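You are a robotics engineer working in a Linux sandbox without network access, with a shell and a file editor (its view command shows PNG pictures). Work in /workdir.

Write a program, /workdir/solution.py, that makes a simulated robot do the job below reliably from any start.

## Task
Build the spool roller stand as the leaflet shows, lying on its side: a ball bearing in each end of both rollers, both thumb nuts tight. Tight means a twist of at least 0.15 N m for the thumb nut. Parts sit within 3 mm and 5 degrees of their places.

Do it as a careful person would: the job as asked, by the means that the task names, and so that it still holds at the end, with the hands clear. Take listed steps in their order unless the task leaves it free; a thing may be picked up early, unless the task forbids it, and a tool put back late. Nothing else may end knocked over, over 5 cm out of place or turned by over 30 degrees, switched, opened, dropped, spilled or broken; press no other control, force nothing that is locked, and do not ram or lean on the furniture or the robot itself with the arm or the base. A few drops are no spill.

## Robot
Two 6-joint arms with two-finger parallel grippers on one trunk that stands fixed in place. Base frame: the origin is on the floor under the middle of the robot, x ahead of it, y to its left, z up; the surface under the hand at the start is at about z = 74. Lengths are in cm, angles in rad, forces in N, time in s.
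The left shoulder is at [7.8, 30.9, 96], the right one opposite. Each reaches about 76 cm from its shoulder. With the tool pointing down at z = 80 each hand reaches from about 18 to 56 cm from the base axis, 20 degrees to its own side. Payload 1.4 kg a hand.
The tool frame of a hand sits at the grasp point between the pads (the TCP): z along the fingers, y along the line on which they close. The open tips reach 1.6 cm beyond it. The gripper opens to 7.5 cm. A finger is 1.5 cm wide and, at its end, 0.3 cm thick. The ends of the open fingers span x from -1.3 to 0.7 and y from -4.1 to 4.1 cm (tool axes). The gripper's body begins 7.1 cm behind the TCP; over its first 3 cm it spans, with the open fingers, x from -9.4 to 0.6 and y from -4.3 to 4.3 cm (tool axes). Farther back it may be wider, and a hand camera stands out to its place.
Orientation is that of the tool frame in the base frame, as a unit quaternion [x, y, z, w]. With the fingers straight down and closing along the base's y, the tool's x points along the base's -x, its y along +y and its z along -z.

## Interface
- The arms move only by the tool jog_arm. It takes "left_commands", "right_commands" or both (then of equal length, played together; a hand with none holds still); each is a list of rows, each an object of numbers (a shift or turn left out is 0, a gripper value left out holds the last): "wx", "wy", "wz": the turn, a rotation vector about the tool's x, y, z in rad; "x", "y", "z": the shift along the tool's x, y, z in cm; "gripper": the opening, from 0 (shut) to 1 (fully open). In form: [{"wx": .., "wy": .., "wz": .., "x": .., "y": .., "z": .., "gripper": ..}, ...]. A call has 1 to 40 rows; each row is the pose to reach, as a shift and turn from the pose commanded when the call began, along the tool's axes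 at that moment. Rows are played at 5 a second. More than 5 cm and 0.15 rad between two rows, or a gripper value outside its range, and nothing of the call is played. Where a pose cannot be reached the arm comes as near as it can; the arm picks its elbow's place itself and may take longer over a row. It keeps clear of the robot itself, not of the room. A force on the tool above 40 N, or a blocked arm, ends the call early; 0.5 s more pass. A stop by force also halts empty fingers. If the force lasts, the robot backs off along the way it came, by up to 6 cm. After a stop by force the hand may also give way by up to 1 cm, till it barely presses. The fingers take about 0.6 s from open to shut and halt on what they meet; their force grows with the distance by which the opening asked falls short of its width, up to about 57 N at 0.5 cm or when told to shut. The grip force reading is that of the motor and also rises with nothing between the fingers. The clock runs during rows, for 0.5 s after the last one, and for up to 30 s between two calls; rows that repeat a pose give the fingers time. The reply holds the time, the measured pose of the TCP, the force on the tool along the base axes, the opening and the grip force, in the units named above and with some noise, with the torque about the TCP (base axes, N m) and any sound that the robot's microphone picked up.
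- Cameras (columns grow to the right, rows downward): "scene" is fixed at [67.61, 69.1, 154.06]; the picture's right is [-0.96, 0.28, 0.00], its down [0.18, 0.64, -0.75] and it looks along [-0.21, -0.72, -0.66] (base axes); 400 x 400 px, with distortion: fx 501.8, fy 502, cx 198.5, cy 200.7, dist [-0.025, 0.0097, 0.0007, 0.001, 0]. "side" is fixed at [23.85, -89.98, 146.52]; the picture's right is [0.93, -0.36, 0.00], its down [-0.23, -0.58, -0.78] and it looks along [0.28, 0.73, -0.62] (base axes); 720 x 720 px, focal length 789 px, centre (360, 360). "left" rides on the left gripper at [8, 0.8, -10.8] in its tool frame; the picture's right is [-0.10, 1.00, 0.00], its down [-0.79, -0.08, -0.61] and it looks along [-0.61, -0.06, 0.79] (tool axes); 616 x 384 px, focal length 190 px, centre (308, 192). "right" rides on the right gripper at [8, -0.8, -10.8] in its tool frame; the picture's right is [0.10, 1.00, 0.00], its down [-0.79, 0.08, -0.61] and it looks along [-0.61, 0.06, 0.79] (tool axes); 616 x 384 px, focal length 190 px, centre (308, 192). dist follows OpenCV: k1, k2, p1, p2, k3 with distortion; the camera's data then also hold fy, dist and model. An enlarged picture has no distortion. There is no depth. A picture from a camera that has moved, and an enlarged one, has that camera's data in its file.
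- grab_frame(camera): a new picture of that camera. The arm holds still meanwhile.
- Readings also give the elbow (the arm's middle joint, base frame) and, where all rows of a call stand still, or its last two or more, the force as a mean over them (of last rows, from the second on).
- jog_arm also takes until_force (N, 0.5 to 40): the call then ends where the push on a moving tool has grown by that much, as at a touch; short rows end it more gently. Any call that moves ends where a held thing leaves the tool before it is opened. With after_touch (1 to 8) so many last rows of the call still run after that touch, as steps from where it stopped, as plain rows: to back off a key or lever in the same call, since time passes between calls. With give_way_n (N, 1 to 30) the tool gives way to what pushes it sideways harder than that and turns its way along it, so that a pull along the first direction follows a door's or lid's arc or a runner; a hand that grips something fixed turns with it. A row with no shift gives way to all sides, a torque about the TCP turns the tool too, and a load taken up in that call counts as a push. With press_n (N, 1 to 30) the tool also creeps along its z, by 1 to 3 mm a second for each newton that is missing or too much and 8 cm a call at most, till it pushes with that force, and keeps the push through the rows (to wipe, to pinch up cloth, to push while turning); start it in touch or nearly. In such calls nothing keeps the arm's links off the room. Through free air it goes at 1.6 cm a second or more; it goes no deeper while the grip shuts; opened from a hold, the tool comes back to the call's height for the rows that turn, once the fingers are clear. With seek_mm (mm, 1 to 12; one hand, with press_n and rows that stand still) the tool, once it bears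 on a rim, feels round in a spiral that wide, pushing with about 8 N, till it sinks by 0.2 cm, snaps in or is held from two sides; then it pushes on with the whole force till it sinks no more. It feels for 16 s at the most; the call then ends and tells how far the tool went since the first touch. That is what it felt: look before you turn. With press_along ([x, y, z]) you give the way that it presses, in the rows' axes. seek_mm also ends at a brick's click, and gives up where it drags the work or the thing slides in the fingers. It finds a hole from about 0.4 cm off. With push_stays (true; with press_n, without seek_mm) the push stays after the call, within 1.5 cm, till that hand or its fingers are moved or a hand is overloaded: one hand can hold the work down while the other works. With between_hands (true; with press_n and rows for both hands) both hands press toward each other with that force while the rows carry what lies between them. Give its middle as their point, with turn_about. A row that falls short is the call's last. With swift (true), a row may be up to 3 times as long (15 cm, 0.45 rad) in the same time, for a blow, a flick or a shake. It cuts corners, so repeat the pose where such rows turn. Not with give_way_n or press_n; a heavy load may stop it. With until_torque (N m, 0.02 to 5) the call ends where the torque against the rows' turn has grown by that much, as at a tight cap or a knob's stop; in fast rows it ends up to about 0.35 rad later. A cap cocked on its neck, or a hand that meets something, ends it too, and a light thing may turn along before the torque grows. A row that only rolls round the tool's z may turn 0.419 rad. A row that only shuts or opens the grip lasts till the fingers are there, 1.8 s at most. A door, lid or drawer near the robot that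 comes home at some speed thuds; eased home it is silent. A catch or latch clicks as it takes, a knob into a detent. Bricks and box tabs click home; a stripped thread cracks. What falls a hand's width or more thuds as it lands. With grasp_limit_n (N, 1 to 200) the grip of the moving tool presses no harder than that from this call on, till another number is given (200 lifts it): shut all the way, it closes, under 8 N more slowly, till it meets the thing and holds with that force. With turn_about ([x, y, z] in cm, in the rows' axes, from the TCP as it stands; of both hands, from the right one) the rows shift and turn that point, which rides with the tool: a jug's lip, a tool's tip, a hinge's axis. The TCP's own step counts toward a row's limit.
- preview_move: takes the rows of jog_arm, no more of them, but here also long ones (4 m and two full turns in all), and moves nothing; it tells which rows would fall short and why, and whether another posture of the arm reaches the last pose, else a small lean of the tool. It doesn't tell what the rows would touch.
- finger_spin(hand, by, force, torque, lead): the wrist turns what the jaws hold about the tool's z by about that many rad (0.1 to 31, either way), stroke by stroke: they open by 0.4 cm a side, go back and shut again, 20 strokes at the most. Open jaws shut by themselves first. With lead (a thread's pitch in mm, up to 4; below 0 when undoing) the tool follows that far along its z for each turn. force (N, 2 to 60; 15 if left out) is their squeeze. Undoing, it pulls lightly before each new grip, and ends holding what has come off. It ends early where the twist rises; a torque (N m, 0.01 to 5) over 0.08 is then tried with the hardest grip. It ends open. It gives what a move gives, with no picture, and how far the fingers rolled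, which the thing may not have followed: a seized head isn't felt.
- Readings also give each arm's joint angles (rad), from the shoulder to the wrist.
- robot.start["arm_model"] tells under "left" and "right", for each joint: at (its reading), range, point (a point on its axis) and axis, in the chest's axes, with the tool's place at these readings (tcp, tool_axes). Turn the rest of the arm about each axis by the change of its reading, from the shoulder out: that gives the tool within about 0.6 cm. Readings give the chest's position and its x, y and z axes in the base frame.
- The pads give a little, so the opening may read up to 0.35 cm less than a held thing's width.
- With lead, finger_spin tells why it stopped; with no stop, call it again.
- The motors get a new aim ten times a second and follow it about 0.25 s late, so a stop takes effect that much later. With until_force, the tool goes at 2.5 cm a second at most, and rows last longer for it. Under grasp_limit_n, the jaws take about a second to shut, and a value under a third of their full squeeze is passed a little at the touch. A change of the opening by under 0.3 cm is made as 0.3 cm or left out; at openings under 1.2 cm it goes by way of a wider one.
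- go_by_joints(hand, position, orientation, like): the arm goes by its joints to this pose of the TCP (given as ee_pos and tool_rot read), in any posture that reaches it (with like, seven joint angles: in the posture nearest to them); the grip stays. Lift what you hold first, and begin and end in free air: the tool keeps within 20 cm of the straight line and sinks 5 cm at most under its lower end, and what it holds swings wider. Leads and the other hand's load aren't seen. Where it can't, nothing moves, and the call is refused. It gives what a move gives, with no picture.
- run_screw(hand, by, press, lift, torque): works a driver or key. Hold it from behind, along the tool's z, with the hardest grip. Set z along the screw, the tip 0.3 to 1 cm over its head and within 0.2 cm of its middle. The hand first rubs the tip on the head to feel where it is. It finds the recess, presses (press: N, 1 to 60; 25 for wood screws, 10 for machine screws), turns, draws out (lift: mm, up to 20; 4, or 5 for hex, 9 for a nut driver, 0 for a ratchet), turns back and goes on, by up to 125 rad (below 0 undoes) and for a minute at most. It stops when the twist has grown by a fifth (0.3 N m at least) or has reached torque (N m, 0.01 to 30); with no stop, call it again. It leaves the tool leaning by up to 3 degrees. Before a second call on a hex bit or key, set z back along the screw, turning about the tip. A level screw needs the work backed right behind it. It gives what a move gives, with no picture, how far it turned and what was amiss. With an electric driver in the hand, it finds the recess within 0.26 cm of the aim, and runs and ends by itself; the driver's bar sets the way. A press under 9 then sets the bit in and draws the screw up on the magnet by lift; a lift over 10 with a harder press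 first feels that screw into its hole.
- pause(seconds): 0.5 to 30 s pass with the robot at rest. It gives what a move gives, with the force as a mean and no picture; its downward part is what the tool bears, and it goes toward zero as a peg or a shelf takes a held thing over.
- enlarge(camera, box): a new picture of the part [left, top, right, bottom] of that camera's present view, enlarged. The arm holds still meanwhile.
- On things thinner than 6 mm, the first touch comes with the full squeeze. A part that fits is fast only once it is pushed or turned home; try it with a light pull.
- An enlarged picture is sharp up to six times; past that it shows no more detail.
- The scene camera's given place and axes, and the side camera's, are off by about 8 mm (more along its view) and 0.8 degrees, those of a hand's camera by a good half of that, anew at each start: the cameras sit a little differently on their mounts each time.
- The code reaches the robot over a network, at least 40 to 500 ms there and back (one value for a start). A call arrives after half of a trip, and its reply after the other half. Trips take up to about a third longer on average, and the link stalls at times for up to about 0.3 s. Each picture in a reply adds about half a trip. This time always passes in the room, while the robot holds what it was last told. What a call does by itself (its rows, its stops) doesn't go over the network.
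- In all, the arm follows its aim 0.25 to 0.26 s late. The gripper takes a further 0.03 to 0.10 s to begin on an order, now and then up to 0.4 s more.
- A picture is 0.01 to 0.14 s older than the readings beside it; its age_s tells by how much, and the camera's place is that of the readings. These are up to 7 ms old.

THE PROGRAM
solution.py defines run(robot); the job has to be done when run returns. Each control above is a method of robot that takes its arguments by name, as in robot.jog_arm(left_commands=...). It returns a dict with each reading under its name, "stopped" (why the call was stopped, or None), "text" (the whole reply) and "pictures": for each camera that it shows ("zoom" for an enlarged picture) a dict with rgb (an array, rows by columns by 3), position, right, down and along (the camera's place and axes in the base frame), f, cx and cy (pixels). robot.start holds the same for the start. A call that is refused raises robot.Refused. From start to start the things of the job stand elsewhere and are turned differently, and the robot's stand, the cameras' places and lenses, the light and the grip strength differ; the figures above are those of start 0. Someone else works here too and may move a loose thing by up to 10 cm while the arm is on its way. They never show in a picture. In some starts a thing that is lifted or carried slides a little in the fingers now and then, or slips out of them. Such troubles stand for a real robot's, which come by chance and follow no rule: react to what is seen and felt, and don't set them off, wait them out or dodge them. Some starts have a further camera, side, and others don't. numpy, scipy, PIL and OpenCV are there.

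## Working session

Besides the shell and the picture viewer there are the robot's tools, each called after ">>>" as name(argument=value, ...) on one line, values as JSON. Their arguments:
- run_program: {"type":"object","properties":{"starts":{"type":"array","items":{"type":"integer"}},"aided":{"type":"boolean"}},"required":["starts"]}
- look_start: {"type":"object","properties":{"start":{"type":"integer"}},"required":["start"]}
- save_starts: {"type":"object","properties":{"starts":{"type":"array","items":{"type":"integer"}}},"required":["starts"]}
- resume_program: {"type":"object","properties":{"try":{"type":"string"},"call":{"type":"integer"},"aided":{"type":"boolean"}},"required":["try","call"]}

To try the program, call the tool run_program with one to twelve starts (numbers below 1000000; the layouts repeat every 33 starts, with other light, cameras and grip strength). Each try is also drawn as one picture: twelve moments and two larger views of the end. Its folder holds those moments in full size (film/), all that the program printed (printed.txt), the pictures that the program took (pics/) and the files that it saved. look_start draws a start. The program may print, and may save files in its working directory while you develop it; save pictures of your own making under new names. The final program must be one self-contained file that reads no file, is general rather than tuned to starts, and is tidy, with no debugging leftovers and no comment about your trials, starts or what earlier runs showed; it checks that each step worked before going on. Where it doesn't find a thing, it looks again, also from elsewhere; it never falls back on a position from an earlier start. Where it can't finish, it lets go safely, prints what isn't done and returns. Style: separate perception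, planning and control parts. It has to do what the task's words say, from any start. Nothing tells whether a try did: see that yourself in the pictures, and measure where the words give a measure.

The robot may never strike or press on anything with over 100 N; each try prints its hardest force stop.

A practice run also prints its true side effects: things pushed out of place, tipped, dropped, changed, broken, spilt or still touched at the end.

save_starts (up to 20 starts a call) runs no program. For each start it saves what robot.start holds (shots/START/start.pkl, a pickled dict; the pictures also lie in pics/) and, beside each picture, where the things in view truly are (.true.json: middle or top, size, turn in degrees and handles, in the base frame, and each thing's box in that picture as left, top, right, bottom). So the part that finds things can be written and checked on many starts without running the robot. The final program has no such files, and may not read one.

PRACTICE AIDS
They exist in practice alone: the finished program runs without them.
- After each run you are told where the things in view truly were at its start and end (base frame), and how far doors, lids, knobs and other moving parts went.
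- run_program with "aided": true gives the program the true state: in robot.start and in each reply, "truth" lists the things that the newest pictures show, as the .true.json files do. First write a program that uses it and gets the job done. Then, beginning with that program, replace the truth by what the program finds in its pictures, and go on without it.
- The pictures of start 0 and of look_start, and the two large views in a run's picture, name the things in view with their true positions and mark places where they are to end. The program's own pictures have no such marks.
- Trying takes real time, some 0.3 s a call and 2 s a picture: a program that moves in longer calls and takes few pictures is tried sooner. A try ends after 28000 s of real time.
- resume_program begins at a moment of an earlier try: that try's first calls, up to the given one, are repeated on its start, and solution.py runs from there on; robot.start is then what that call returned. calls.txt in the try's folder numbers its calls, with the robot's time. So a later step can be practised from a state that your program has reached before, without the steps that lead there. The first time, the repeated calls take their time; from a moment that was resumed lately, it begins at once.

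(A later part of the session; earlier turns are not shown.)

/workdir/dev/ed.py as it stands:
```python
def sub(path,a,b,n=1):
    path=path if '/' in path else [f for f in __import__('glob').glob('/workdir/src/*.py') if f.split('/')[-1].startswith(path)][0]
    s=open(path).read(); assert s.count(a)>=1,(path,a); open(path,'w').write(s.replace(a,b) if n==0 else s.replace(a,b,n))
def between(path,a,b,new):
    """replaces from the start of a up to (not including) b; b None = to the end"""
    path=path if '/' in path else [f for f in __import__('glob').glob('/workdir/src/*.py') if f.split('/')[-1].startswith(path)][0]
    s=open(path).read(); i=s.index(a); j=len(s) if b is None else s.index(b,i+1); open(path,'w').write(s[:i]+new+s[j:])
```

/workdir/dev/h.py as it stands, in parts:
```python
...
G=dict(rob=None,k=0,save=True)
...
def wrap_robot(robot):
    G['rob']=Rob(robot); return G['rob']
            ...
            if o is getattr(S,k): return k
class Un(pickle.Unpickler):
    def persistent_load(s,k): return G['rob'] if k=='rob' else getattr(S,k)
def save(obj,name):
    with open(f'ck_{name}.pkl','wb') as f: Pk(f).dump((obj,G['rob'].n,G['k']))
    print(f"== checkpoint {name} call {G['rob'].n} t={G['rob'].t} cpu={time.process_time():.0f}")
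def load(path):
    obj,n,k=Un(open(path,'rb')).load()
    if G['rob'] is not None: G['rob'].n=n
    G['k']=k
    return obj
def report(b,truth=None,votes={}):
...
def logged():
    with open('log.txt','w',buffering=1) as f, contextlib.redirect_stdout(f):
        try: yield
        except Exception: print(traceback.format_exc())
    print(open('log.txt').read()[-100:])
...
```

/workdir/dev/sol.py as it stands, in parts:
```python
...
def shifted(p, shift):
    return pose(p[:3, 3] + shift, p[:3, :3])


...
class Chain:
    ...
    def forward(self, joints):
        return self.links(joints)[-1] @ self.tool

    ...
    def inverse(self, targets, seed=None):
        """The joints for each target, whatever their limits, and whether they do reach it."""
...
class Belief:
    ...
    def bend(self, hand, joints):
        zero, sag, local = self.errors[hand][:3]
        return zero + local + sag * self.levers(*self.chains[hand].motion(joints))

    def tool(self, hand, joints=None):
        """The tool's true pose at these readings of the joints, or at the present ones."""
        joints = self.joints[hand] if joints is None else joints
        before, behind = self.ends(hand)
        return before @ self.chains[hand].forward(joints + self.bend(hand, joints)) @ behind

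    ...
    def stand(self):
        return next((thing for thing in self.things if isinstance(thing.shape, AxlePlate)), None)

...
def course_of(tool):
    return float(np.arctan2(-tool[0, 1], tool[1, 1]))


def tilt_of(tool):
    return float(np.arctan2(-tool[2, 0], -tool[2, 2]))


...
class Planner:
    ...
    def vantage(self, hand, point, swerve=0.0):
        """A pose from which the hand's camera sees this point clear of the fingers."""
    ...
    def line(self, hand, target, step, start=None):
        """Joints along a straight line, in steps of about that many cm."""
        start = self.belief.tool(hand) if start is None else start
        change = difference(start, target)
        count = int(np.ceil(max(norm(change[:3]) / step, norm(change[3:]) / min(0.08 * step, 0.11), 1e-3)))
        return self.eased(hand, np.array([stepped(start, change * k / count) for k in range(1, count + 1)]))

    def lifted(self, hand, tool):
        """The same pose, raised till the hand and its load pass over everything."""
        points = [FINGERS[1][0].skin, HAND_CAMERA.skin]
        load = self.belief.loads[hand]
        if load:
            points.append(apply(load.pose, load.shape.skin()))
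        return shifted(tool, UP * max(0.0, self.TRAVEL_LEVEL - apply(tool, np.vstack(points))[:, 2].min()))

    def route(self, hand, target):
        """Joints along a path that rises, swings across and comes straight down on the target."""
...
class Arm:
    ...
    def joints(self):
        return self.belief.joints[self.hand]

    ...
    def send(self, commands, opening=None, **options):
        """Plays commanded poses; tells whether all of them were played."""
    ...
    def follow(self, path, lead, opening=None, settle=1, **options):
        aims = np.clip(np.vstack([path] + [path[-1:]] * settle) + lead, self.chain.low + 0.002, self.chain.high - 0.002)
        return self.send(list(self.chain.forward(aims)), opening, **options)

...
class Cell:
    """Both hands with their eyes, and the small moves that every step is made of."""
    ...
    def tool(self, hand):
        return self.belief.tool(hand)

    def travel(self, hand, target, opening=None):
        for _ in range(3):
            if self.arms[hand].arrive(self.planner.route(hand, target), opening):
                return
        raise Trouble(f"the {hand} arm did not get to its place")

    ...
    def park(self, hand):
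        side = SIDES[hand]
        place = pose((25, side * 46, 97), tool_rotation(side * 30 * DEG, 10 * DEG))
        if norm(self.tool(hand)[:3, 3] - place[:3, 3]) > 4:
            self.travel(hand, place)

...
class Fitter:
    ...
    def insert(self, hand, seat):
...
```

```bash
cd /workdir && cat src/c_vision.py
```

```text
# ======================================================================================
# Perception: pictures, and fitting a shape to the edges in them
# ======================================================================================

WOOD = np.array([1.0, 0.72, 0.39])
CHANNELS = {                      # weights on red, green and blue once the bench has the colour WOOD
    "orange": (1.0, -1.39, 0.0),
    "red": (1.0, -0.5, -0.5),
    "blue": (-0.8, 0.0, 0.8),
    "pale": (-0.39, 0.0, 1.0),
    "steel": (-0.39, 0.0, 1.0),
    "bright": (0.5, 0.4, 0.1),
    "dark": (0.5, 0.4, 0.1),
    "any": (0.4, 0.4, 0.3),       # edges in this channel may rise or fall
}
CHANNEL_INDEX = {name: i for i, name in enumerate(CHANNELS)}


def camera_pose(data):
    return pose(data["position"], nearest_rotation(np.column_stack([data["right"], data["down"], data["along"]])))


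def colour_gains(rgb):
    """The factors that give the bench in this picture the colour WOOD."""
    colours = rgb.reshape(-1, 3) + 1.0
    redder, yellower = np.log(colours[:, 0] / colours[:, 1]), np.log(colours[:, 1] / colours[:, 2])
    wooden = (redder > 0.05) & (redder < 0.55) & (yellower > 0.4) & (yellower < 0.95) & (colours[:, 0] > 60)
    return WOOD / np.median(colours[wooden] if wooden.any() else colours, axis=0)


class Picture:
    """A picture with its camera's pose and its colours scaled to those of the bench."""

    def __init__(self, data, gains):
        self.rgb = data["rgb"].astype(np.float32) * gains.astype(np.float32)
        self.pose = camera_pose(data)
        self.f = float(data["f"])
        self.centre = np.array([data["cx"], data["cy"]], float) - 0.5
        self.size = np.array(self.rgb.shape[1::-1])
        self.channels = self.rgb @ np.array(list(CHANNELS.values()), np.float32).T
        steel, dark = (self.channels[..., CHANNEL_INDEX[name]] for name in ("steel", "dark"))
        steel[:], dark[:] = steel.clip(None, 0.22), -np.sqrt(dark + 0.01)
        self.blockers = []
        self.known_gradients = {}

    def project(self, points):
        local = apply(inv(self.pose), points)
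        return self.centre + self.f * local[..., :2] / np.maximum(local[..., 2:], 0.1)

    def ray(self, pixels):
        flat = (np.asarray(pixels, float) - self.centre) / self.f
        return unit(np.concatenate([flat, np.ones_like(flat[..., :1])], -1)) @ self.pose[:3, :3].T

    def on_level(self, pixels, height):
        """Where the rays through these pixels meet a level plane."""
        rays = self.ray(pixels)
        reach = (height - self.pose[2, 3]) / np.minimum(rays[..., 2:], -1e-3)
        return self.pose[:3, 3] + rays * reach

    def holds(self, pixels, margin=2):
        return np.all((pixels >= margin) & (pixels <= self.size - 1 - margin), axis=-1)

    def sample(self, pixels, image=None):
        image = self.rgb if image is None else image
        grid = np.asarray(pixels, np.float32).reshape(len(pixels), -1, 2)
        values = cv2.remap(image, grid[..., 0], grid[..., 1], cv2.INTER_LINEAR, borderMode=cv2.BORDER_REPLICATE)
        return values.reshape(np.shape(pixels)[:-1] + image.shape[2:])

    def gradients(self, blur):
        """For each pixel and channel, the rise across an edge that is about blur pixels wide."""
        if blur not in self.known_gradients:
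            smooth = cv2.GaussianBlur(self.channels, (0, 0), blur)
            self.known_gradients[blur] = np.stack(np.gradient(smooth, axis=(1, 0)), -1) * 2.5 * blur
        return self.known_gradients[blur]

    def sees(self, points, blockers=()):
        """Which of these points lie in the picture and behind none of the solids."""
        eye = self.pose[:3, 3]
        seen = self.holds(self.project(points)) & ((points - eye) @ self.pose[:3, 2] > 1)
        for solid in itertools.chain(self.blockers, blockers):
            seen[seen] = ~solid.blocks(eye, points[seen])
        return seen


@dataclass
class Fit:
    pose: np.ndarray
    spread: np.ndarray            # covariance of the shift and turn, in the shape's axes
    matched: np.ndarray           # for each edge point in view, whether it lies on an edge

    def good(self, share=0.6, count=20):
        return self.matched.sum() >= max(count, share * len(self.matched))


def edge_offsets(picture, pixels, normals, channels, reach):
    """Along each normal, the offset of the likeliest rising edge within reach, and whether there is one."""
    stride = max(0.5, reach.max() / 12)
    steps = np.arange(-reach.max() - 2, reach.max() + 2.01, stride)
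    sideways = np.array([-1.5, 0.0, 1.5])[:, None] * np.stack([-normals[:, 1], normals[:, 0]], -1)[:, None]
    grid = pixels[:, None, None] + steps[:, None, None] * normals[:, None, None] + sideways[:, None]
    profiles = np.zeros(grid.shape[:2], np.float32)
    for channel in np.unique(channels):
        rows = channels == channel
        profiles[rows] = picture.sample(grid[rows], picture.channels[..., channel]).mean(-1)
    blur = max(0.8 / stride, 0.8)
    taps = np.arange(-int(3 * blur + 0.5), int(3 * blur + 0.5) + 1)
    kernel = taps * np.exp(-0.5 * (taps / blur) ** 2)
    rise = cv2.filter2D(profiles, -1, (kernel / kernel[taps > 0].sum())[None].astype(np.float32),
                        borderType=cv2.BORDER_REPLICATE)
    rise = np.where((channels == CHANNEL_INDEX["any"])[:, None], np.abs(rise), rise)
    middle = rise[:, 1:-1]
    peaks = (middle > rise[:, :-2]) & (middle >= rise[:, 2:]) & (middle > 0.02)
    merit = np.where(peaks, np.sqrt(np.clip(middle, 0, 0.25)) * np.exp(-0.5 * (steps[1:-1] / reach[:, None]) ** 2), 0)
    best = merit.argmax(1) + 1
    rows = np.arange(len(best))
    before, at, after = rise[rows, best - 1], rise[rows, best], rise[rows, best + 1]
    offsets = steps[best] + stride * 0.5 * (before - after) / np.minimum(before - 2 * at + after, -1e-9)
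    return offsets, merit.max(1) > 0


@dataclass
class Outline:
    """The edge points of a shape as a picture would show them."""
    edges: Edges
    pixels: np.ndarray
    normals: np.ndarray
    slopes: np.ndarray            # pixels along the normal for each shift and turn of the shape
    scale: float                  # pixels per cm


def outline_in(picture, shape, where, blockers=()):
    to_camera = inv(picture.pose) @ where
    eye = inv(to_camera)[:3, 3]
    edges = shape.edges(eye)
    seen = picture.sees(apply(where, edges.points), blockers)
    for solid in shape.solids:
        seen[seen] = ~solid.blocks(eye, edges.points[seen])
    if seen.sum() < 3:
        return None
    edges = edges.subset(seen)
    local = apply(to_camera, edges.points)
    pixels = picture.centre + picture.f * local[:, :2] / local[:, 2:]
    slope = np.zeros((len(local), 2, 3))
    slope[:, 0, 0] = slope[:, 1, 1] = 1
    slope[:, :, 2] = -local[:, :2] / local[:, 2:]
    slope = (picture.f / local[:, 2])[:, None, None] * slope @ to_camera[:3, :3]
    along = unit(np.einsum("nij,nj->ni", slope, edges.tangents))
    normals = np.stack([-along[:, 1], along[:, 0]], -1)
    normals *= np.sign(np.einsum("ni,nij,nj->n", normals, slope, edges.rising) + 1e-12)[:, None]
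    push = np.einsum("ni,nij->nj", normals, slope)
    slopes = np.hstack([push, np.cross(edges.points, push)])
    return Outline(edges, pixels, normals, slopes, picture.f / np.median(local[:, 2]))


def measure_edges(shape, where, picture, reach_cm, blockers):
    """For the shape's edge points in view: offsets to the picture's edges, and how a step changes them."""
    outline = outline_in(picture, shape, where, blockers)
    if outline is None:
        return None
    reach = np.maximum(2.0, (reach_cm + outline.edges.play) * outline.scale + 2 * (outline.edges.play > 0))
    offsets, found = edge_offsets(picture, outline.pixels, outline.normals, outline.edges.channels, reach)
    found &= (outline.edges.channels != CHANNEL_INDEX["any"]) | (reach_cm < 0.1)
    return offsets, found, outline.slopes, outline.edges.weights, reach


def search_shape(shape, picture, guesses, radius, blockers=(), grain=0.12):
    """Slides each guess's outline over the picture by up to radius; gives the best pose and its score."""
    best = guesses[0], 0.0
    for guess in guesses:
        outline = outline_in(picture, shape, guess, blockers)
        if outline is None:
            continue
        stride = max(1.0, grain * outline.scale)
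        gradients = picture.gradients(round(stride))
        span = np.arange(-int(radius * outline.scale / stride), int(radius * outline.scale / stride) + 1) * stride
        shifts = np.stack(np.meshgrid(span, span), -1).reshape(-1, 2)
        shifts = shifts[np.hypot(*shifts.T) <= span[-1] + 1e-6]
        some = slice(None, None, 1 + len(outline.pixels) // 150)
        spots = np.clip(np.round(outline.pixels[some] + shifts[:, None]).astype(int), 0, picture.size - 1)
        local = gradients[spots[..., 1], spots[..., 0], outline.edges.channels[some]]
        across = np.einsum("snk,nk->sn", local, outline.normals[some])
        score = (np.clip(across / 0.08, 0, 1) * (across / (np.hypot(local[..., 0], local[..., 1]) + 1e-6)) ** 4).mean(1)
        score *= 1 - 0.1 * np.square(shifts).sum(1) / max(span[-1] ** 2, 1)
        if score.max() > best[1]:
            anchor = apply(guess, outline.edges.points.mean(0))
            moved = picture.on_level(picture.project(anchor) + shifts[score.argmax()], anchor[2])
            best = shifted(guess, moved - anchor), float(score.max())
    return best


def fit_shape(shape, pictures, guess, doubt, reach=0.6, blockers=(), start=None):
    """Moves a shape from a guessed pose onto the edges in the pictures.

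    doubt is the covariance of the guess: three shifts and three turns in the shape's axes.
    reach is how far from its edges the search starts.
    """
    stiffness = np.linalg.inv(doubt)
    where = guess if start is None else start
    result = Fit(where, doubt, np.zeros(0, bool))
    reaches = [r for r in reach * 0.6 ** np.arange(10) if r > 0.1] + [0.09, 0.07, 0.05]
    for reach_cm in [reach] + reaches:
        found = [measure_edges(shape, where, p, reach_cm, blockers) for p in pictures]
        found = [m for m in found if m is not None]
        if not found:
            return result
        offsets, valid, slopes, weights, limit = (np.concatenate(column) for column in zip(*found))
        drift = difference(guess, where)
        step = np.zeros(6)
        for share in (1.5, 1.0, 0.7, 0.5):
            width = np.maximum(limit * share, 1.2)
            misses = offsets - slopes @ step
            trust = weights * valid * np.clip(1 - (misses / width) ** 2, 0, 1) ** 2 / np.maximum(0.5 * width, 0.9) ** 2
            information = slopes.T @ (slopes * trust[:, None]) + stiffness
            step = np.linalg.solve(information, slopes.T @ (trust * offsets) - stiffness @ drift)
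        where = stepped(where, step)
        close = valid & (np.abs(offsets - slopes @ step) < np.maximum(0.4 * limit, 1.0))
        result = Fit(where, np.linalg.inv(information), close)
    return result


def doubt_of(*deviations):
    return np.diag(np.square(np.hstack(deviations), dtype=float))


def find_shape(shape, pictures, guess, doubt, blockers=()):
    """Fits a shape from the guess and, if that may be far off and does not fit well, after a coarse search."""
    shift, turn = (np.sqrt(np.linalg.eigvalsh(doubt[k:k + 3, k:k + 3])[-1]) for k in (0, 3))
    radius = np.linalg.norm(shape.skin(), axis=1).max()
    plain = fit_shape(shape, pictures, guess, doubt, 0.3, blockers)
    if shift + turn * radius < 0.15 or plain.good(0.95):
        return plain
    steps = int(min(2.5 * np.sqrt(doubt[5, 5]), shape.symmetry / 2) / (4 * DEG))
    guesses = [guess @ pose(rotation=rot_z(k * 4 * DEG)) for k in range(-steps, steps + 1)]
    start, _ = search_shape(shape, pictures[0], guesses, np.clip(3 * shift, 0.5, 4.0), blockers)
    searched = fit_shape(shape, pictures, guess, doubt, np.clip(2 * turn * radius, 0.3, 0.8), blockers, start)
    return max(plain, searched, key=lambda fit: fit.matched.sum() - 0.4 * len(fit.matched))


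def locate_camera(picture, nominal, opening):
    """The camera's true pose in the tool's axes, from the outline of the fingers."""
    fingers = FingerOutline(opening)
    picture.pose, picture.blockers = nominal, []
    span = np.arange(-1.4, 1.41, 0.07)
    shifts = np.stack(np.meshgrid(span, span), -1).reshape(-1, 2)
    gradients = picture.gradients(2)[:, :, CHANNEL_INDEX["bright"]]
    best, start = 0.0, np.eye(4)
    for depth in np.arange(-2.0, 2.01, 0.25):
        guess = pose(nominal[:3, 2] * depth)
        outline = outline_in(picture, fingers, guess)
        spots = np.clip(np.round(outline.pixels + shifts[:, None] * outline.scale).astype(int), 0, picture.size - 1)
        score = np.clip((gradients[spots[..., 1], spots[..., 0]] * outline.normals).sum(-1) / 0.15, 0, 1).mean(1)
        if score.max() > best:
            best, start = score.max(), shifted(guess, nominal[:3, :2] @ shifts[score.argmax()])
    fit = fit_shape(fingers, [picture], np.eye(4), doubt_of([1.0] * 3, [0.003] * 3), 0.2, start=start)
    return inv(fit.pose) @ nominal if fit.good(0.75) else None
```

```bash
cd /workdir/dev && cat > t_oor.py <<'EOF'
import h as H, sol as S, numpy as np
job,k=H.load('/workdir/runs/027_start28/ck_12.pkl')
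b=job.belief; P=job.cell.planner; ch=b.chains['right']
print(ch.low,ch.high,b.joints['right'], job.cell.arms['right'].lead)
b.joints['right']=P.line('right',P.lifted('right',b.tool('right')),1.0)[-1]
print(b.joints['right'])
for sw in (0,50,-50):
    v=P.lifted('right',P.vantage('right',b.stand.place+6*S.UP,sw*S.DEG)); print(v[:3,3],S.course_of(v)/S.DEG,S.tilt_of(v)/S.DEG)
    r=P.route('right',v); print(np.c_[r,ch.forward(r)[:,:3,3]][:22:2]); b.joints['right']=r[-1]
EOF
python3 t_oor.py; grep -n -A12 "RECOVER \[469\]" ../runs/027_start28/log.txt | cut -c1-200
```

```text
448:  RECOVER [469] False
449-   [475] jog_arm: right hand out of reach, approached as far as the arm can: row 3 (row 3: joint 4 at its end (1 is at the shoulder); short by 0.9 cm and 0.035 rad)
450-  TROUBLE [475] Trouble the right arm did not get to its place < travel look_from around tour find_stand recover
451-  RECOVER [475] False
452-   [479] jog_arm: right hand out of reach, approached as far as the arm can: row 2 (row 2: joint 4 at its end (1 is at the shoulder); short by 0.3 cm and 0.017 rad)
453-   [480] jog_arm: right hand out of reach, approached as far as the arm can: row 3 (row 3: joint 4 at its end (1 is at the shoulder); short by 0.6 cm and 0.052 rad)
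454-   [481] jog_arm: right hand out of reach, approached as far as the arm can: row 4 (row 4: joint 4 at its end (1 is at the shoulder); short by 0.3 cm and 0.017 rad)
455-  TROUBLE [481] Trouble the right arm did not get to its place < travel look_from around tour find_stand recover
456-  RECOVER [481] True
457-   fit 245 [486] axle plate 301/323 at [39.96 -2.3  74.07] d [-0.4   0.39  0.07] [0.11 0.49 0.17] sd [0.44 0.45 0.2 ]
458-  stand at [486] [40.33 -2.23 74.  ] 35
459-  pick [486] axle plate right at [40.33 -2.23 74.  ] tilt 10 course 35 cost 0.0
460-   fit 246 [491] axle plate 346/351 at [40.29 -1.96 73.98] d [ 0.12  0.24 -0.02] [-0.13 -0.05  0.3 ] sd [0.34 0.33 0.17]Traceback (most recent call last):
  File "/workdir/dev/t_oor.py", line 2, in <module>
    job,k=H.load('/workdir/runs/027_start28/ck_12.pkl')
          ~~~~~~^^^^^^^^^^^^^^^^^^^^^^^^^^^^^^^^^^^^^^^
  File "/workdir/dev/h.py", line 74, in load
    obj,n,k=Un(open(path,'rb')).load()
            ~~~~~~~~~~~~~~~~~~~~~~~~^^
AttributeError: Can't get attribute 'Refused' on <module '__main__' from '/workdir/dev/t_oor.py'>
```

```bash
cd /workdir/dev && python3 - <<'EOF'
from ed import sub
sub('/workdir/dev/h.py',"class Un(pickle.Unpickler):\n","class Un(pickle.Unpickler):\n    def find_class(s,m,n):\n        if n=='Refused': return G['rob'].Refused if G['rob'] else ZeroDivisionError\n        return super().find_class(m,n)\n")
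EOF
python3 t_oor.py
```

```text
[-2.58 -1.54  0.52 -1.54  0.03 -2.06] [3.02 2.06 3.05 1.54 3.11 2.06] [0.64 0.93 0.84 1.22 1.7  1.42] [ 0.   -0.   -0.   -0.    0.01  0.01]
[0.64 0.93 0.81 1.25 1.7  1.42]
[40.28 -2.58 92.  ] 38.67747178587589 -0.0
[[ 0.64  0.93  0.81  1.25  1.7   1.42 46.02  2.34 89.09]
 [ 0.64  0.94  0.79  1.27  1.69  1.31 45.38  2.21 89.39]
 [ 0.64  0.94  0.77  1.29  1.67  1.17 44.65  1.98 89.79]
 [ 0.65  0.94  0.75  1.32  1.65  1.01 43.88  1.66 90.27]
 [ 0.65  0.95  0.72  1.35  1.62  0.83 43.13  1.23 90.83]
 [ 0.65  0.95  0.69  1.39  1.6   0.64 42.48  0.72 91.44]
 [ 0.66  0.95  0.66  1.42  1.57  0.46 42.01  0.24 92.  ]
 [ 0.66  0.96  0.63  1.45  1.55  0.3  41.7  -0.18 92.5 ]
 [ 0.66  0.96  0.61  1.47  1.53  0.17 41.52 -0.5  92.9 ]
 [ 0.67  0.96  0.59  1.5   1.52  0.05 41.42 -0.76 93.25]
 [ 0.67  0.96  0.59  1.5   1.52  0.04 41.41 -0.78 93.28]]
[40.5  -2.69 92.  ] 88.67747178587588 -0.0
[[ 0.67  0.94  0.67  1.44  1.52  0.04 41.4  -0.77 92.37]
 [ 0.68  0.93  0.69  1.44  1.51 -0.07 41.28 -0.93 92.49]
 [ 0.69  0.91  0.71  1.43  1.51 -0.22 41.2  -1.09 92.64]
 [ 0.7   0.89  0.74  1.42  1.51 -0.4  41.18 -1.17 92.83]
 [ 0.72  0.87  0.77  1.41  1.51 -0.57 41.22 -1.13 93.02]
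 [ 0.73  0.85  0.8   1.4   1.51 -0.71 41.28 -1.02 93.16]
 [ 0.73  0.84  0.81  1.4   1.51 -0.76 41.31 -0.95 93.23]
 [ 0.72  0.84  0.81  1.4   1.48 -0.8  41.47 -0.96 93.17]
 [ 0.72  0.84  0.81  1.4   1.48 -0.8  41.47 -0.96 93.17]
 [ 0.73  0.84  0.83  1.38  1.5  -0.77 41.35 -0.94 92.81]
 [ 0.73  0.84  0.85  1.36  1.51 -0.76 41.3  -0.93 92.42]]
[40.22 -2.33 92.  ] -11.32252821412411 -0.0
[[ 0.73  0.83  0.86  1.36  1.51 -0.76 41.29 -0.94 92.33]
 [ 0.72  0.84  0.85  1.36  1.51 -0.65 41.09 -1.21 92.38]
 [ 0.71  0.84  0.85  1.36  1.51 -0.52 40.86 -1.45 92.44]
 [ 0.7   0.84  0.84  1.37  1.51 -0.37 40.63 -1.63 92.53]
 [ 0.69  0.84  0.84  1.37  1.51 -0.2  40.43 -1.72 92.63]
 [ 0.67  0.84  0.83  1.38  1.52 -0.01 40.31 -1.69 92.76]
 [ 0.65  0.84  0.83  1.38  1.52  0.18 40.32 -1.55 92.91]
 [ 0.64  0.84  0.82  1.39  1.52  0.36 40.48 -1.35 93.06]
 [ 0.62  0.84  0.82  1.39  1.52  0.52 40.75 -1.14 93.2 ]
 [ 0.61  0.84  0.81  1.39  1.52  0.66 41.07 -0.95 93.32]
 [ 0.6   0.85  0.81  1.4   1.52  0.78 41.44 -0.79 93.43]]
```

```bash
cd /workdir && cat > solution.py <<'EOF'
import sys; sys.path.insert(0,'/workdir/dev')
import h as H, sol as S, numpy as np
def run(robot):
    with H.logged():
        rob=H.wrap_robot(robot); np.set_printoptions(precision=3)
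        old,k=H.load('/workdir/runs/027_start28/ck_12.pkl')
        cell=S.Cell(rob); b=cell.belief; b.errors=old.belief.errors; P=cell.planner; arm=cell.arms['right']
        cell.park('left')
        cell.travel('right',b.tool('right',np.array([0.64,0.93,0.81,1.25,1.7,1.42])))
        print(arm.joints,arm.lead,arm.lag)
        v=P.lifted('right',P.vantage('right',old.belief.stand.place+6*S.UP,0))
        for k in range(3):
            r=P.route('right',v); ok=arm.follow(r,arm.lead)
            print(ok,len(r),r[-1],arm.joints,arm.reply['right_joint angles'],arm.lead,arm.reply['right_force'])
            arm.send([arm.command]*5); print(arm.joints)
EOF
```

```text
(no output)
```

>>> run_program(starts=[28])

```text
start 28: the program ran to its end; ended at 34 s after 8 calls; force stops 0; side effects: none; picture: runs/028_start28/film.png
truly, at the start (base frame, cm): axle plate middle [50.4, -14.8, 79.0], turned -165.0 degrees; ball bearing middle [39.8, 35.9, 75.9], turned -84.0 degrees; flanged roller middle [45.0, 11.5, 77.7], turned 68.0 degrees; ball bearing middle [41.0, 25.5, 75.9], turned -84.0 degrees; ball bearing middle [40.4, 30.7, 75.9], turned -84.0 degrees; flanged roller middle [50.0, 38.8, 77.7], turned -122.0 degrees; ball bearing middle [41.5, 20.4, 75.9], turned -84.0 degrees; cross brace middle [56.2, -32.4, 79.0], turned -87.0 degrees; side plate middle [63.0, -16.0, 75.6], turned -90.0 degrees; thumb nut middle [67.8, -27.7, 74.7], turned 26.0 degrees; thumb nut middle [56.0, 14.5, 74.7], turned 10.0 degrees; peg board middle [40.7, 28.1, 75.1], turned -84.0 degrees; brace holder middle [56.2, -32.4, 74.6], turned -87.0 degrees
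truly, at the end (base frame, cm): axle plate middle [50.4, -14.8, 79.0], turned -165.0 degrees; ball bearing middle [39.8, 35.9, 75.9], turned -84.0 degrees; flanged roller middle [45.0, 11.5, 77.7], turned 68.0 degrees; ball bearing middle [41.0, 25.5, 75.9], turned -84.0 degrees; ball bearing middle [40.4, 30.7, 75.9], turned -84.0 degrees; flanged roller middle [50.0, 38.8, 77.7], turned -122.0 degrees; ball bearing middle [41.5, 20.4, 75.9], turned -84.0 degrees; cross brace middle [56.2, -32.4, 79.0], turned -87.0 degrees; side plate middle [63.0, -16.0, 75.6], turned -90.0 degrees; thumb nut middle [67.8, -27.7, 74.7], turned 26.0 degrees; thumb nut middle [56.0, 14.5, 74.7], turned 10.0 degrees; plate rest middle [63.0, -16.0, 74.6], turned -90.0 degrees; peg board middle [40.7, 28.1, 75.1], turned -84.0 degrees; brace holder middle [56.2, -32.4, 74.6], turned -87.0 degrees; leaflet middle [82.6, 0.4, 87.3], turned -97.0 degrees
] [-0.    -0.001  0.008 -0.01   0.005  0.006] [5.5, 2.7, 0.7]
[0.655 0.937 0.692 1.396 1.513 0.036]
```

```bash
cd /workdir && cat runs/028_start28/log.txt
```

```text
[0.641 0.934 0.808 1.249 1.701 1.424] [-0.    -0.001  0.008 -0.01   0.005  0.006] [-0.    -0.001  0.008 -0.01   0.005  0.006]
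True 29 [0.657 0.938 0.668 1.445 1.517 0.038] [0.657 0.948 0.661 1.384 1.516 0.042] [0.656, 0.949, 0.0, 0.658, 1.386, 1.515, 0.04] [-0.    -0.001  0.008 -0.01   0.005  0.006] [-2.7, -1.5, -1.3]
[0.657 0.949 0.659 1.386 1.516 0.042]
True 13 [0.657 0.938 0.668 1.445 1.517 0.038] [0.656 0.935 0.693 1.391 1.513 0.041] [0.656, 0.939, 0.0, 0.688, 1.395, 1.513, 0.038] [-0.    -0.001  0.008 -0.01   0.005  0.006] [5.2, 3.8, 0.9]
[0.656 0.935 0.692 1.391 1.513 0.041]
True 13 [0.657 0.938 0.668 1.445 1.517 0.038] [0.655 0.938 0.69  1.397 1.513 0.036] [0.654, 0.937, 0.0, 0.691, 1.395, 1.511, 0.035] [-0.    -0.001  0.008 -0.01   0.005  0.006] [5.5, 2.7, 0.7]
[0.655 0.937 0.692 1.396 1.513 0.036]
```

```bash
cd /workdir && cat > solution.py <<'EOF'
import sys; sys.path.insert(0,'/workdir/dev')
import h as H, sol as S, numpy as np
def run(robot):
    with H.logged():
        rob=H.wrap_robot(robot); np.set_printoptions(precision=3)
        cell=S.Cell(rob); b=cell.belief; P=cell.planner
        for hand in S.HANDS:
          arm=cell.arms[hand]; cur=arm.joints.copy()
          for j3,j5,j6 in [(1.2,1.57,x) for x in (-0.9,-0.6,-0.45,-0.3,-0.15,0,0.15,0.3,0.45,0.6,0.9)]+[(1.2,1.2,0.4),(1.2,1.2,0),(1.2,1.2,-0.4),(1.2,1.9,-0.4),(1.2,1.9,0),(1.2,1.9,0.4),(0.7,1.57,0),(1.7,1.57,0)]:
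            q=np.array([0,0.45 if j3>1 else 0.8,j3,1.25,j5,j6]); 
            if j3>1.5: q[1]=0.1
            q2=q.copy(); q2[3]=1.52
            path=np.vstack([np.linspace(cur,q,7)[1:],np.linspace(q,q2,4)[1:]])
            arm.follow(path,np.zeros(6),settle=4); print(hand,q2,arm.joints-q2,arm.reply[hand+'_force'],arm.reply[hand+'_moment'])
            arm.follow(np.linspace(q2,q,3)[1:],np.zeros(6),settle=0); cur=q
EOF
```

```text
(no output)
```

>>> run_program(starts=[28])

```text
start 28: the program ran to its end; ended at 182 s after 76 calls; force stops 0; side effects: none; picture: runs/029_start28/film.png
truly, at the start (base frame, cm): axle plate middle [50.4, -14.8, 79.0], turned -165.0 degrees; ball bearing middle [39.8, 35.9, 75.9], turned -84.0 degrees; flanged roller middle [45.0, 11.5, 77.7], turned 68.0 degrees; ball bearing middle [41.0, 25.5, 75.9], turned -84.0 degrees; ball bearing middle [40.4, 30.7, 75.9], turned -84.0 degrees; flanged roller middle [50.0, 38.8, 77.7], turned -122.0 degrees; ball bearing middle [41.5, 20.4, 75.9], turned -84.0 degrees; cross brace middle [56.2, -32.4, 79.0], turned -87.0 degrees; side plate middle [63.0, -16.0, 75.6], turned -90.0 degrees; thumb nut middle [67.8, -27.7, 74.7], turned 26.0 degrees; thumb nut middle [56.0, 14.5, 74.7], turned 10.0 degrees; peg board middle [40.7, 28.1, 75.1], turned -84.0 degrees; brace holder middle [56.2, -32.4, 74.6], turned -87.0 degrees
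truly, at the end (base frame, cm): axle plate middle [50.4, -14.8, 79.0], turned -165.0 degrees; ball bearing middle [39.8, 35.9, 75.9], turned -84.0 degrees; flanged roller middle [45.0, 11.5, 77.7], turned 68.0 degrees; ball bearing middle [41.0, 25.5, 75.9], turned -84.0 degrees; ball bearing middle [40.4, 30.7, 75.9], turned -84.0 degrees; flanged roller middle [50.0, 38.8, 77.7], turned -122.0 degrees; ball bearing middle [41.5, 20.4, 75.9], turned -84.0 degrees; cross brace middle [56.2, -32.4, 79.0], turned -87.0 degrees; side plate middle [63.0, -16.0, 75.6], turned -90.0 degrees; thumb nut middle [67.8, -27.7, 74.7], turned 26.0 degrees; thumb nut middle [56.0, 14.5, 74.7], turned 10.0 degrees; peg board middle [40.7, 28.1, 75.1], turned -84.0 degrees; brace holder middle [56.2, -32.4, 74.6], turned -87.0 degrees; plate rest middle [63.0, -16.0, 74.6], turned -90.0 degrees
 1.52 1.57 0.  ] [-0.     0.004 -0.004 -0.011  0.009 -0.003] [-0.2, 0.4, -1.3] [-0.06, -0.06, 0.05]
```

```bash
cd /workdir && cat runs/029_start28/log.txt | cut -c1-220
```

```text
left [ 0.    0.45  1.2   1.52  1.57 -0.9 ] [ 0.003 -0.006  0.011 -0.008  0.004  0.005] [-1.2, -0.6, -0.5] [0.04, -0.05, -0.02]
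left [ 0.    0.45  1.2   1.52  1.57 -0.6 ] [ 0.005 -0.003  0.005 -0.01   0.005 -0.005] [2.4, 0.3, 0.2] [0.05, -0.01, -0.03]
left [ 0.    0.45  1.2   1.52  1.57 -0.45] [-0.    -0.002  0.005 -0.007  0.002 -0.007] [0.1, 0.3, -0.3] [0.02, -0.01, -0.01]
left [ 0.    0.45  1.2   1.52  1.57 -0.3 ] [ 0.     0.002  0.008 -0.01   0.003 -0.006] [-1.1, -0.4, -1.5] [0.03, -0.04, -0.05]
left [ 0.    0.45  1.2   1.52  1.57 -0.15] [ 0.004 -0.     0.007 -0.011  0.003 -0.003] [1.0, -0.1, 1.0] [-0.01, -0.03, -0.05]
left [0.   0.45 1.2  1.52 1.57 0.  ] [ 0.001  0.003 -0.009 -0.002  0.003 -0.007] [-3.0, -0.1, -1.6] [0.03, -0.04, -0.03]
left [0.   0.45 1.2  1.52 1.57 0.15] [ 0.002  0.002  0.004 -0.01   0.003 -0.006] [0.0, 0.6, -0.6] [0.01, -0.06, -0.08]
left [0.   0.45 1.2  1.52 1.57 0.3 ] [-0.001  0.002  0.004 -0.008  0.003 -0.006] [4.2, -0.6, 0.3] [0.01, -0.02, 0.0]
left [0.   0.45 1.2  1.52 1.57 0.45] [-0.001  0.002  0.002 -0.01   0.002 -0.006] [3.8, 0.4, 1.0] [-0.01, -0.05, 0.0]
left [0.   0.45 1.2  1.52 1.57 0.6 ] [ 0.002  0.     0.008 -0.013  0.002 -0.008] [4.1, 0.5, 2.2] [0.01, -0.06, -0.02]
left [0.   0.45 1.2  1.52 1.57 0.9 ] [-0.001  0.001 -0.001 -0.004  0.    -0.008] [-2.0, -0.7, -1.7] [0.0, 0.0, -0.01]
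left [0.   0.45 1.2  1.52 1.2  0.4 ] [-0.     0.003  0.002 -0.01   0.006  0.009] [3.5, 0.7, 1.0] [0.08, -0.01, 0.01]
left [0.   0.45 1.2  1.52 1.2  0.  ] [-0.     0.005 -0.009 -0.002  0.007  0.007] [-2.2, -0.4, -0.4] [0.04, 0.01, 0.05]
left [ 0.    0.45  1.2   1.52  1.2  -0.4 ] [ 0.004  0.003  0.004 -0.011  0.007  0.01 ] [3.5, 1.2, 1.0] [0.02, -0.03, -0.01]
left [ 0.    0.45  1.2   1.52  1.9  -0.4 ] [-0.001  0.002 -0.002 -0.01  -0.006  0.002] [2.6, 0.4, 1.0] [-0.05, -0.02, 0.06]
left [0.   0.45 1.2  1.52 1.9  0.  ] [ 0.003  0.002  0.005 -0.01  -0.004 -0.007] [3.1, -0.8, 0.6] [-0.04, -0.06, 0.01]
left [0.   0.45 1.2  1.52 1.9  0.4 ] [-0.001 -0.     0.005 -0.008 -0.005 -0.007] [-1.2, -0.4, -1.9] [-0.07, -0.03, -0.06]
left [0.   0.8  0.7  1.52 1.57 0.  ] [ 0.003  0.002  0.001 -0.008  0.006  0.01 ] [-2.6, -0.2, -2.0] [0.04, -0.01, 0.03]
left [0.   0.1  1.7  1.52 1.57 0.  ] [-0.     0.006 -0.004 -0.006  0.004  0.008] [0.5, 0.3, -0.6] [0.06, -0.03, 0.0]
right [ 0.    0.45  1.2   1.52  1.57 -0.9 ] [-0.001 -0.005  0.009 -0.043  0.     0.003] [-2.1, 0.2, -1.7] [0.02, -0.17, 0.02]
right [ 0.    0.45  1.2   1.52  1.57 -0.6 ] [-0.    -0.005  0.011 -0.042 -0.002 -0.003] [3.2, 0.8, 0.5] [0.05, -0.16, 0.01]
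right [ 0.    0.45  1.2   1.52  1.57 -0.45] [-0.     0.001 -0.004 -0.037 -0.002 -0.004] [1.1, 0.0, 0.4] [0.01, -0.2, 0.01]
right [ 0.    0.45  1.2   1.52  1.57 -0.3 ] [-0.001 -0.     0.007 -0.04  -0.002 -0.006] [2.6, -0.6, 0.6] [0.02, -0.12, -0.02]
right [ 0.    0.45  1.2   1.52  1.57 -0.15] [ 0.002  0.003 -0.008 -0.041 -0.003 -0.004] [-2.8, -1.3, -1.8] [0.0, -0.21, 0.03]
right [0.   0.45 1.2  1.52 1.57 0.  ] [ 0.001 -0.001  0.008 -0.042 -0.003 -0.004] [-2.1, -0.8, -2.7] [-0.02, -0.14, 0.0]
right [0.   0.45 1.2  1.52 1.57 0.15] [-0.003 -0.001  0.012 -0.041 -0.003 -0.009] [2.9, -0.1, 0.6] [-0.01, -0.14, 0.08]
right [0.   0.45 1.2  1.52 1.57 0.3 ] [-0.002  0.001 -0.005 -0.039 -0.001 -0.006] [1.4, 0.2, -0.1] [0.01, -0.18, 0.02]
right [0.   0.45 1.2  1.52 1.57 0.45] [-0.     0.     0.001 -0.039 -0.003 -0.007] [3.4, -0.4, 0.3] [0.03, -0.15, 0.02]
right [0.   0.45 1.2  1.52 1.57 0.6 ] [-0.002 -0.003  0.007 -0.042 -0.003 -0.009] [2.7, -0.3, 0.8] [0.03, -0.09, -0.02]
right [0.   0.45 1.2  1.52 1.57 0.9 ] [ 0.     0.002 -0.002 -0.043 -0.003 -0.008] [-4.7, 0.9, -2.8] [0.03, -0.16, 0.03]
right [0.   0.45 1.2  1.52 1.2  0.4 ] [-0.001  0.002  0.004 -0.038  0.006  0.008] [-3.1, 0.1, -0.9] [-0.03, -0.13, -0.03]
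right [0.   0.45 1.2  1.52 1.2  0.  ] [-0.002 -0.003  0.01  -0.035  0.007  0.006] [3.7, 0.1, 0.5] [0.0, -0.11, 0.0]
right [ 0.    0.45  1.2   1.52  1.2  -0.4 ] [-0.002 -0.001  0.004 -0.036  0.007  0.004] [-2.3, 0.9, -1.7] [-0.03, -0.18, 0.0]
right [ 0.    0.45  1.2   1.52  1.9  -0.4 ] [ 0.    -0.001  0.005 -0.047 -0.008 -0.001] [2.3, -1.2, 1.2] [0.02, -0.17, 0.03]
right [0.   0.45 1.2  1.52 1.9  0.  ] [ 0.001  0.002 -0.004 -0.047 -0.004 -0.006] [1.5, -0.8, 0.1] [0.02, -0.21, 0.04]
right [0.   0.45 1.2  1.52 1.9  0.4 ] [-0.     0.006 -0.005 -0.045 -0.005 -0.007] [-2.1, 0.3, -2.5] [0.02, -0.24, 0.02]
right [0.   0.8  0.7  1.52 1.57 0.  ] [ 0.002 -0.012  0.033 -0.105  0.01   0.007] [3.4, 0.9, -0.3] [-0.04, -0.34, -0.03]
right [0.   0.1  1.7  1.52 1.57 0.  ] [-0.     0.004 -0.004 -0.011  0.009 -0.003] [-0.2, 0.4, -1.3] [-0.06, -0.06, 0.05]
```

```bash
cd /workdir/dev && cat > t_oor.py <<'EOF'
import h as H, sol as S, numpy as np
np.set_printoptions(precision=3)
job,k=H.load('/workdir/runs/027_start28/ck_12.pkl')
b=job.belief; H.report(b)
for hand in S.HANDS:
  ch=b.chains[hand]
  for q in ([0,0.45,1.2,1.48,1.57,0],[0,0.788,0.733,1.415,1.58,0],[0.657,0.948,0.661,1.384,1.516,0.042],[0,0.1,1.7,1.51,1.57,0]):
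    q=np.array(q); T=b.tool(hand,q)
    print(hand,q,b.bend(hand,q),ch.inverse(T,q)[0],ch.inverse(S.shifted(T,[1.75,0,0]),q)[0], T[:3,3]-ch.forward(q)[:3,3])
EOF
python3 t_oor.py | tail -10
```

```text
left [[2.0, 0.0, 7.0, 21.0, 5.0, -3.0], [0.0, 14.0, -1.0, 19.0, 2.0, -0.0], [0.0, 0.0, -0.0, -0.0, -0.0, -0.0]] [[-0.76, 0.28, -0.16], [0.07, -0.12, -0.03]] [[-3.0, -19.0, -0.0], [-2.0, 3.0, 2.0]]
right [[6.0, 15.0, -16.0, 87.0, 36.0, -50.0], [0.0, 9.0, 7.0, 41.0, 3.0, -0.0], [-9.0, -2.0, 1.0, 4.0, 2.0, -5.0]] [[0.01, 0.38, -0.49], [0.13, -0.0, 0.07]] [[-3.0, -22.0, 0.0], [1.0, 4.0, -1.0]]
left [0.   0.45 1.2  1.48 1.57 0.  ] [ 0.002  0.013  0.007  0.021  0.005 -0.003] [-0.004  0.407  1.265  1.483  1.574 -0.01 ] [-0.003  0.486  1.149  1.52   1.574 -0.009] [-1.55   0.217  0.043]
left [0.    0.788 0.733 1.415 1.58  0.   ] [ 0.002  0.016  0.006  0.022  0.005 -0.003] [-0.002  0.726  0.848  1.391  1.583 -0.008] [-0.002  0.861  0.607  1.497  1.583 -0.008] [-1.55   0.191 -0.163]
left [0.657 0.948 0.661 1.384 1.516 0.042] [ 0.002  0.017  0.006  0.021  0.005 -0.003] [0.67  0.882 0.795 1.348 1.533 0.048] [0.648 1.003 0.57  1.453 1.53  0.026] [-1.444  0.679 -0.274]
left [0.   0.1  1.7  1.51 1.57 0.  ] [ 0.002  0.01   0.007  0.02   0.005 -0.003] [-0.005  0.059  1.745  1.526  1.575 -0.012] [-0.005  0.126  1.671  1.533  1.575 -0.011] [-1.531  0.238  0.16 ]
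right [0.   0.45 1.2  1.48 1.57 0.  ] [-0.004  0.021 -0.011  0.091  0.038 -0.055] [ 0.009  0.44   1.224  1.551  1.612 -0.043] [ 0.009  0.522  1.101  1.591  1.612 -0.043] [-2.183 -0.589  0.241]
right [0.    0.788 0.733 1.415 1.58  0.   ] [-0.004  0.023 -0.01   0.093  0.038 -0.055] [ 0.007  0.77   0.777  1.477  1.624 -0.046] [ 0.006  0.937  0.47   1.616  1.624 -0.046] [-2.297 -0.64  -0.222]
right [0.657 0.948 0.661 1.384 1.516 0.042] [-0.004  0.023 -0.01   0.092  0.038 -0.055] [ 0.666  0.961  0.664  1.463  1.572 -0.003] [ 0.644  1.177  0.24   1.667  1.571 -0.024] [-1.15  -1.824 -0.499]
right [0.   0.1  1.7  1.51 1.57 0.  ] [-0.004  0.018 -0.011  0.089  0.038 -0.055] [ 0.014  0.091  1.715  1.583  1.608 -0.038] [ 0.013  0.158  1.64   1.591  1.608 -0.039] [-2.007 -0.542  0.611]
```

```bash
cd /workdir && sed -n '320,331p' runs/027_start28/calls.txt; ls runs/027_start28/pics | grep -E "^32[0-9]" ; grep -E "\[(32[0-9]|330)\]" runs/027_start28/log.txt | cut -c1-170; cat runs/027_start28/pics/323_*.json | head -c 600
```

```text
320 678.8 s enlarge
321 681.9 s jog_arm
322 682.2 s enlarge
323 682.8 s enlarge
324 685.5 s jog_arm
325 689.9 s jog_arm
326 691.4 s jog_arm
327 693.4 s jog_arm
328 694.9 s jog_arm
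329 695.2 s enlarge
330 696.2 s enlarge
331 697.3 s grab_frame
321_zoom.json
321_zoom.png
324_zoom.json
324_zoom.png
328_zoom.json
328_zoom.png
   fit 208 [320] thumb nut   60/ 60 at [38.22 -8.42 85.41] d [-0.01  0.   -0.01] [ 0.08  0.06 -0.  ] sd [0.3  0.09 0.3 ]
   fit 209 [320] axle plate 512/530 at [38.25 -3.07 74.05] d [ 0.18 -0.14  0.05] [ 0.06 -0.15  0.08] sd [0.36 0.36 0.18]
   offset [320] [ 1.67  1.42 20.72  0.06 -0.45 -0.48]
   fit 210 [323] thumb nut   60/ 60 at [38.37 -8.34 84.55] d [ 0. -0.  0.] [-0.02 -0.01 -0.  ] sd [0.3  0.09 0.3 ]
   fit 211 [323] axle plate 495/516 at [38.25 -3.22 74.03] d [-0.03 -0.04  0.02] [-0.02  0.1  -0.02] sd [0.12 0.11 0.1 ]
   offset [323] [ 0.07 -0.69 12.2  -0.11 -0.16  0.12]
   NEW [325] axle plate [41.4, -4.1, 79.1] y-103 t1
   NEW [325] ball bearing [42.7, 1.0, 75.4] y-133 t1
   NEW [325] flanged roller [42.6, 1.0, 78.8] y149 t1
   NEW [325] cross brace [41.4, -4.1, 78.7] y-103 t2
   stroke [328] left 120 tilt 20 twist -0.02 counted 10.01 seen 10.01 ([84.0, 85.4], -74.0) [38.22 -3.18] 91
   fit 212 [329] axle plate  36/254 at [39.06 -3.48 74.19] d [-0.31 -0.83  0.19] [-0.69  0.51  0.72] sd [0.4  0.41 0.24]
   fit 213 [330] axle plate  92/281 at [38.42 -3.72 74.1 ] d [-0.54 -0.19  0.1 ] [-0.12  0.24  2.9 ] sd [0.67 0.67 0.29]
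  TROUBLE [330] Missing the thumb nut does not show on its axle < look start run_down attempt drive run <module>
  RECOVER [330] Falsecat: 'runs/027_start28/pics/323_*.json': No such file or directory
```

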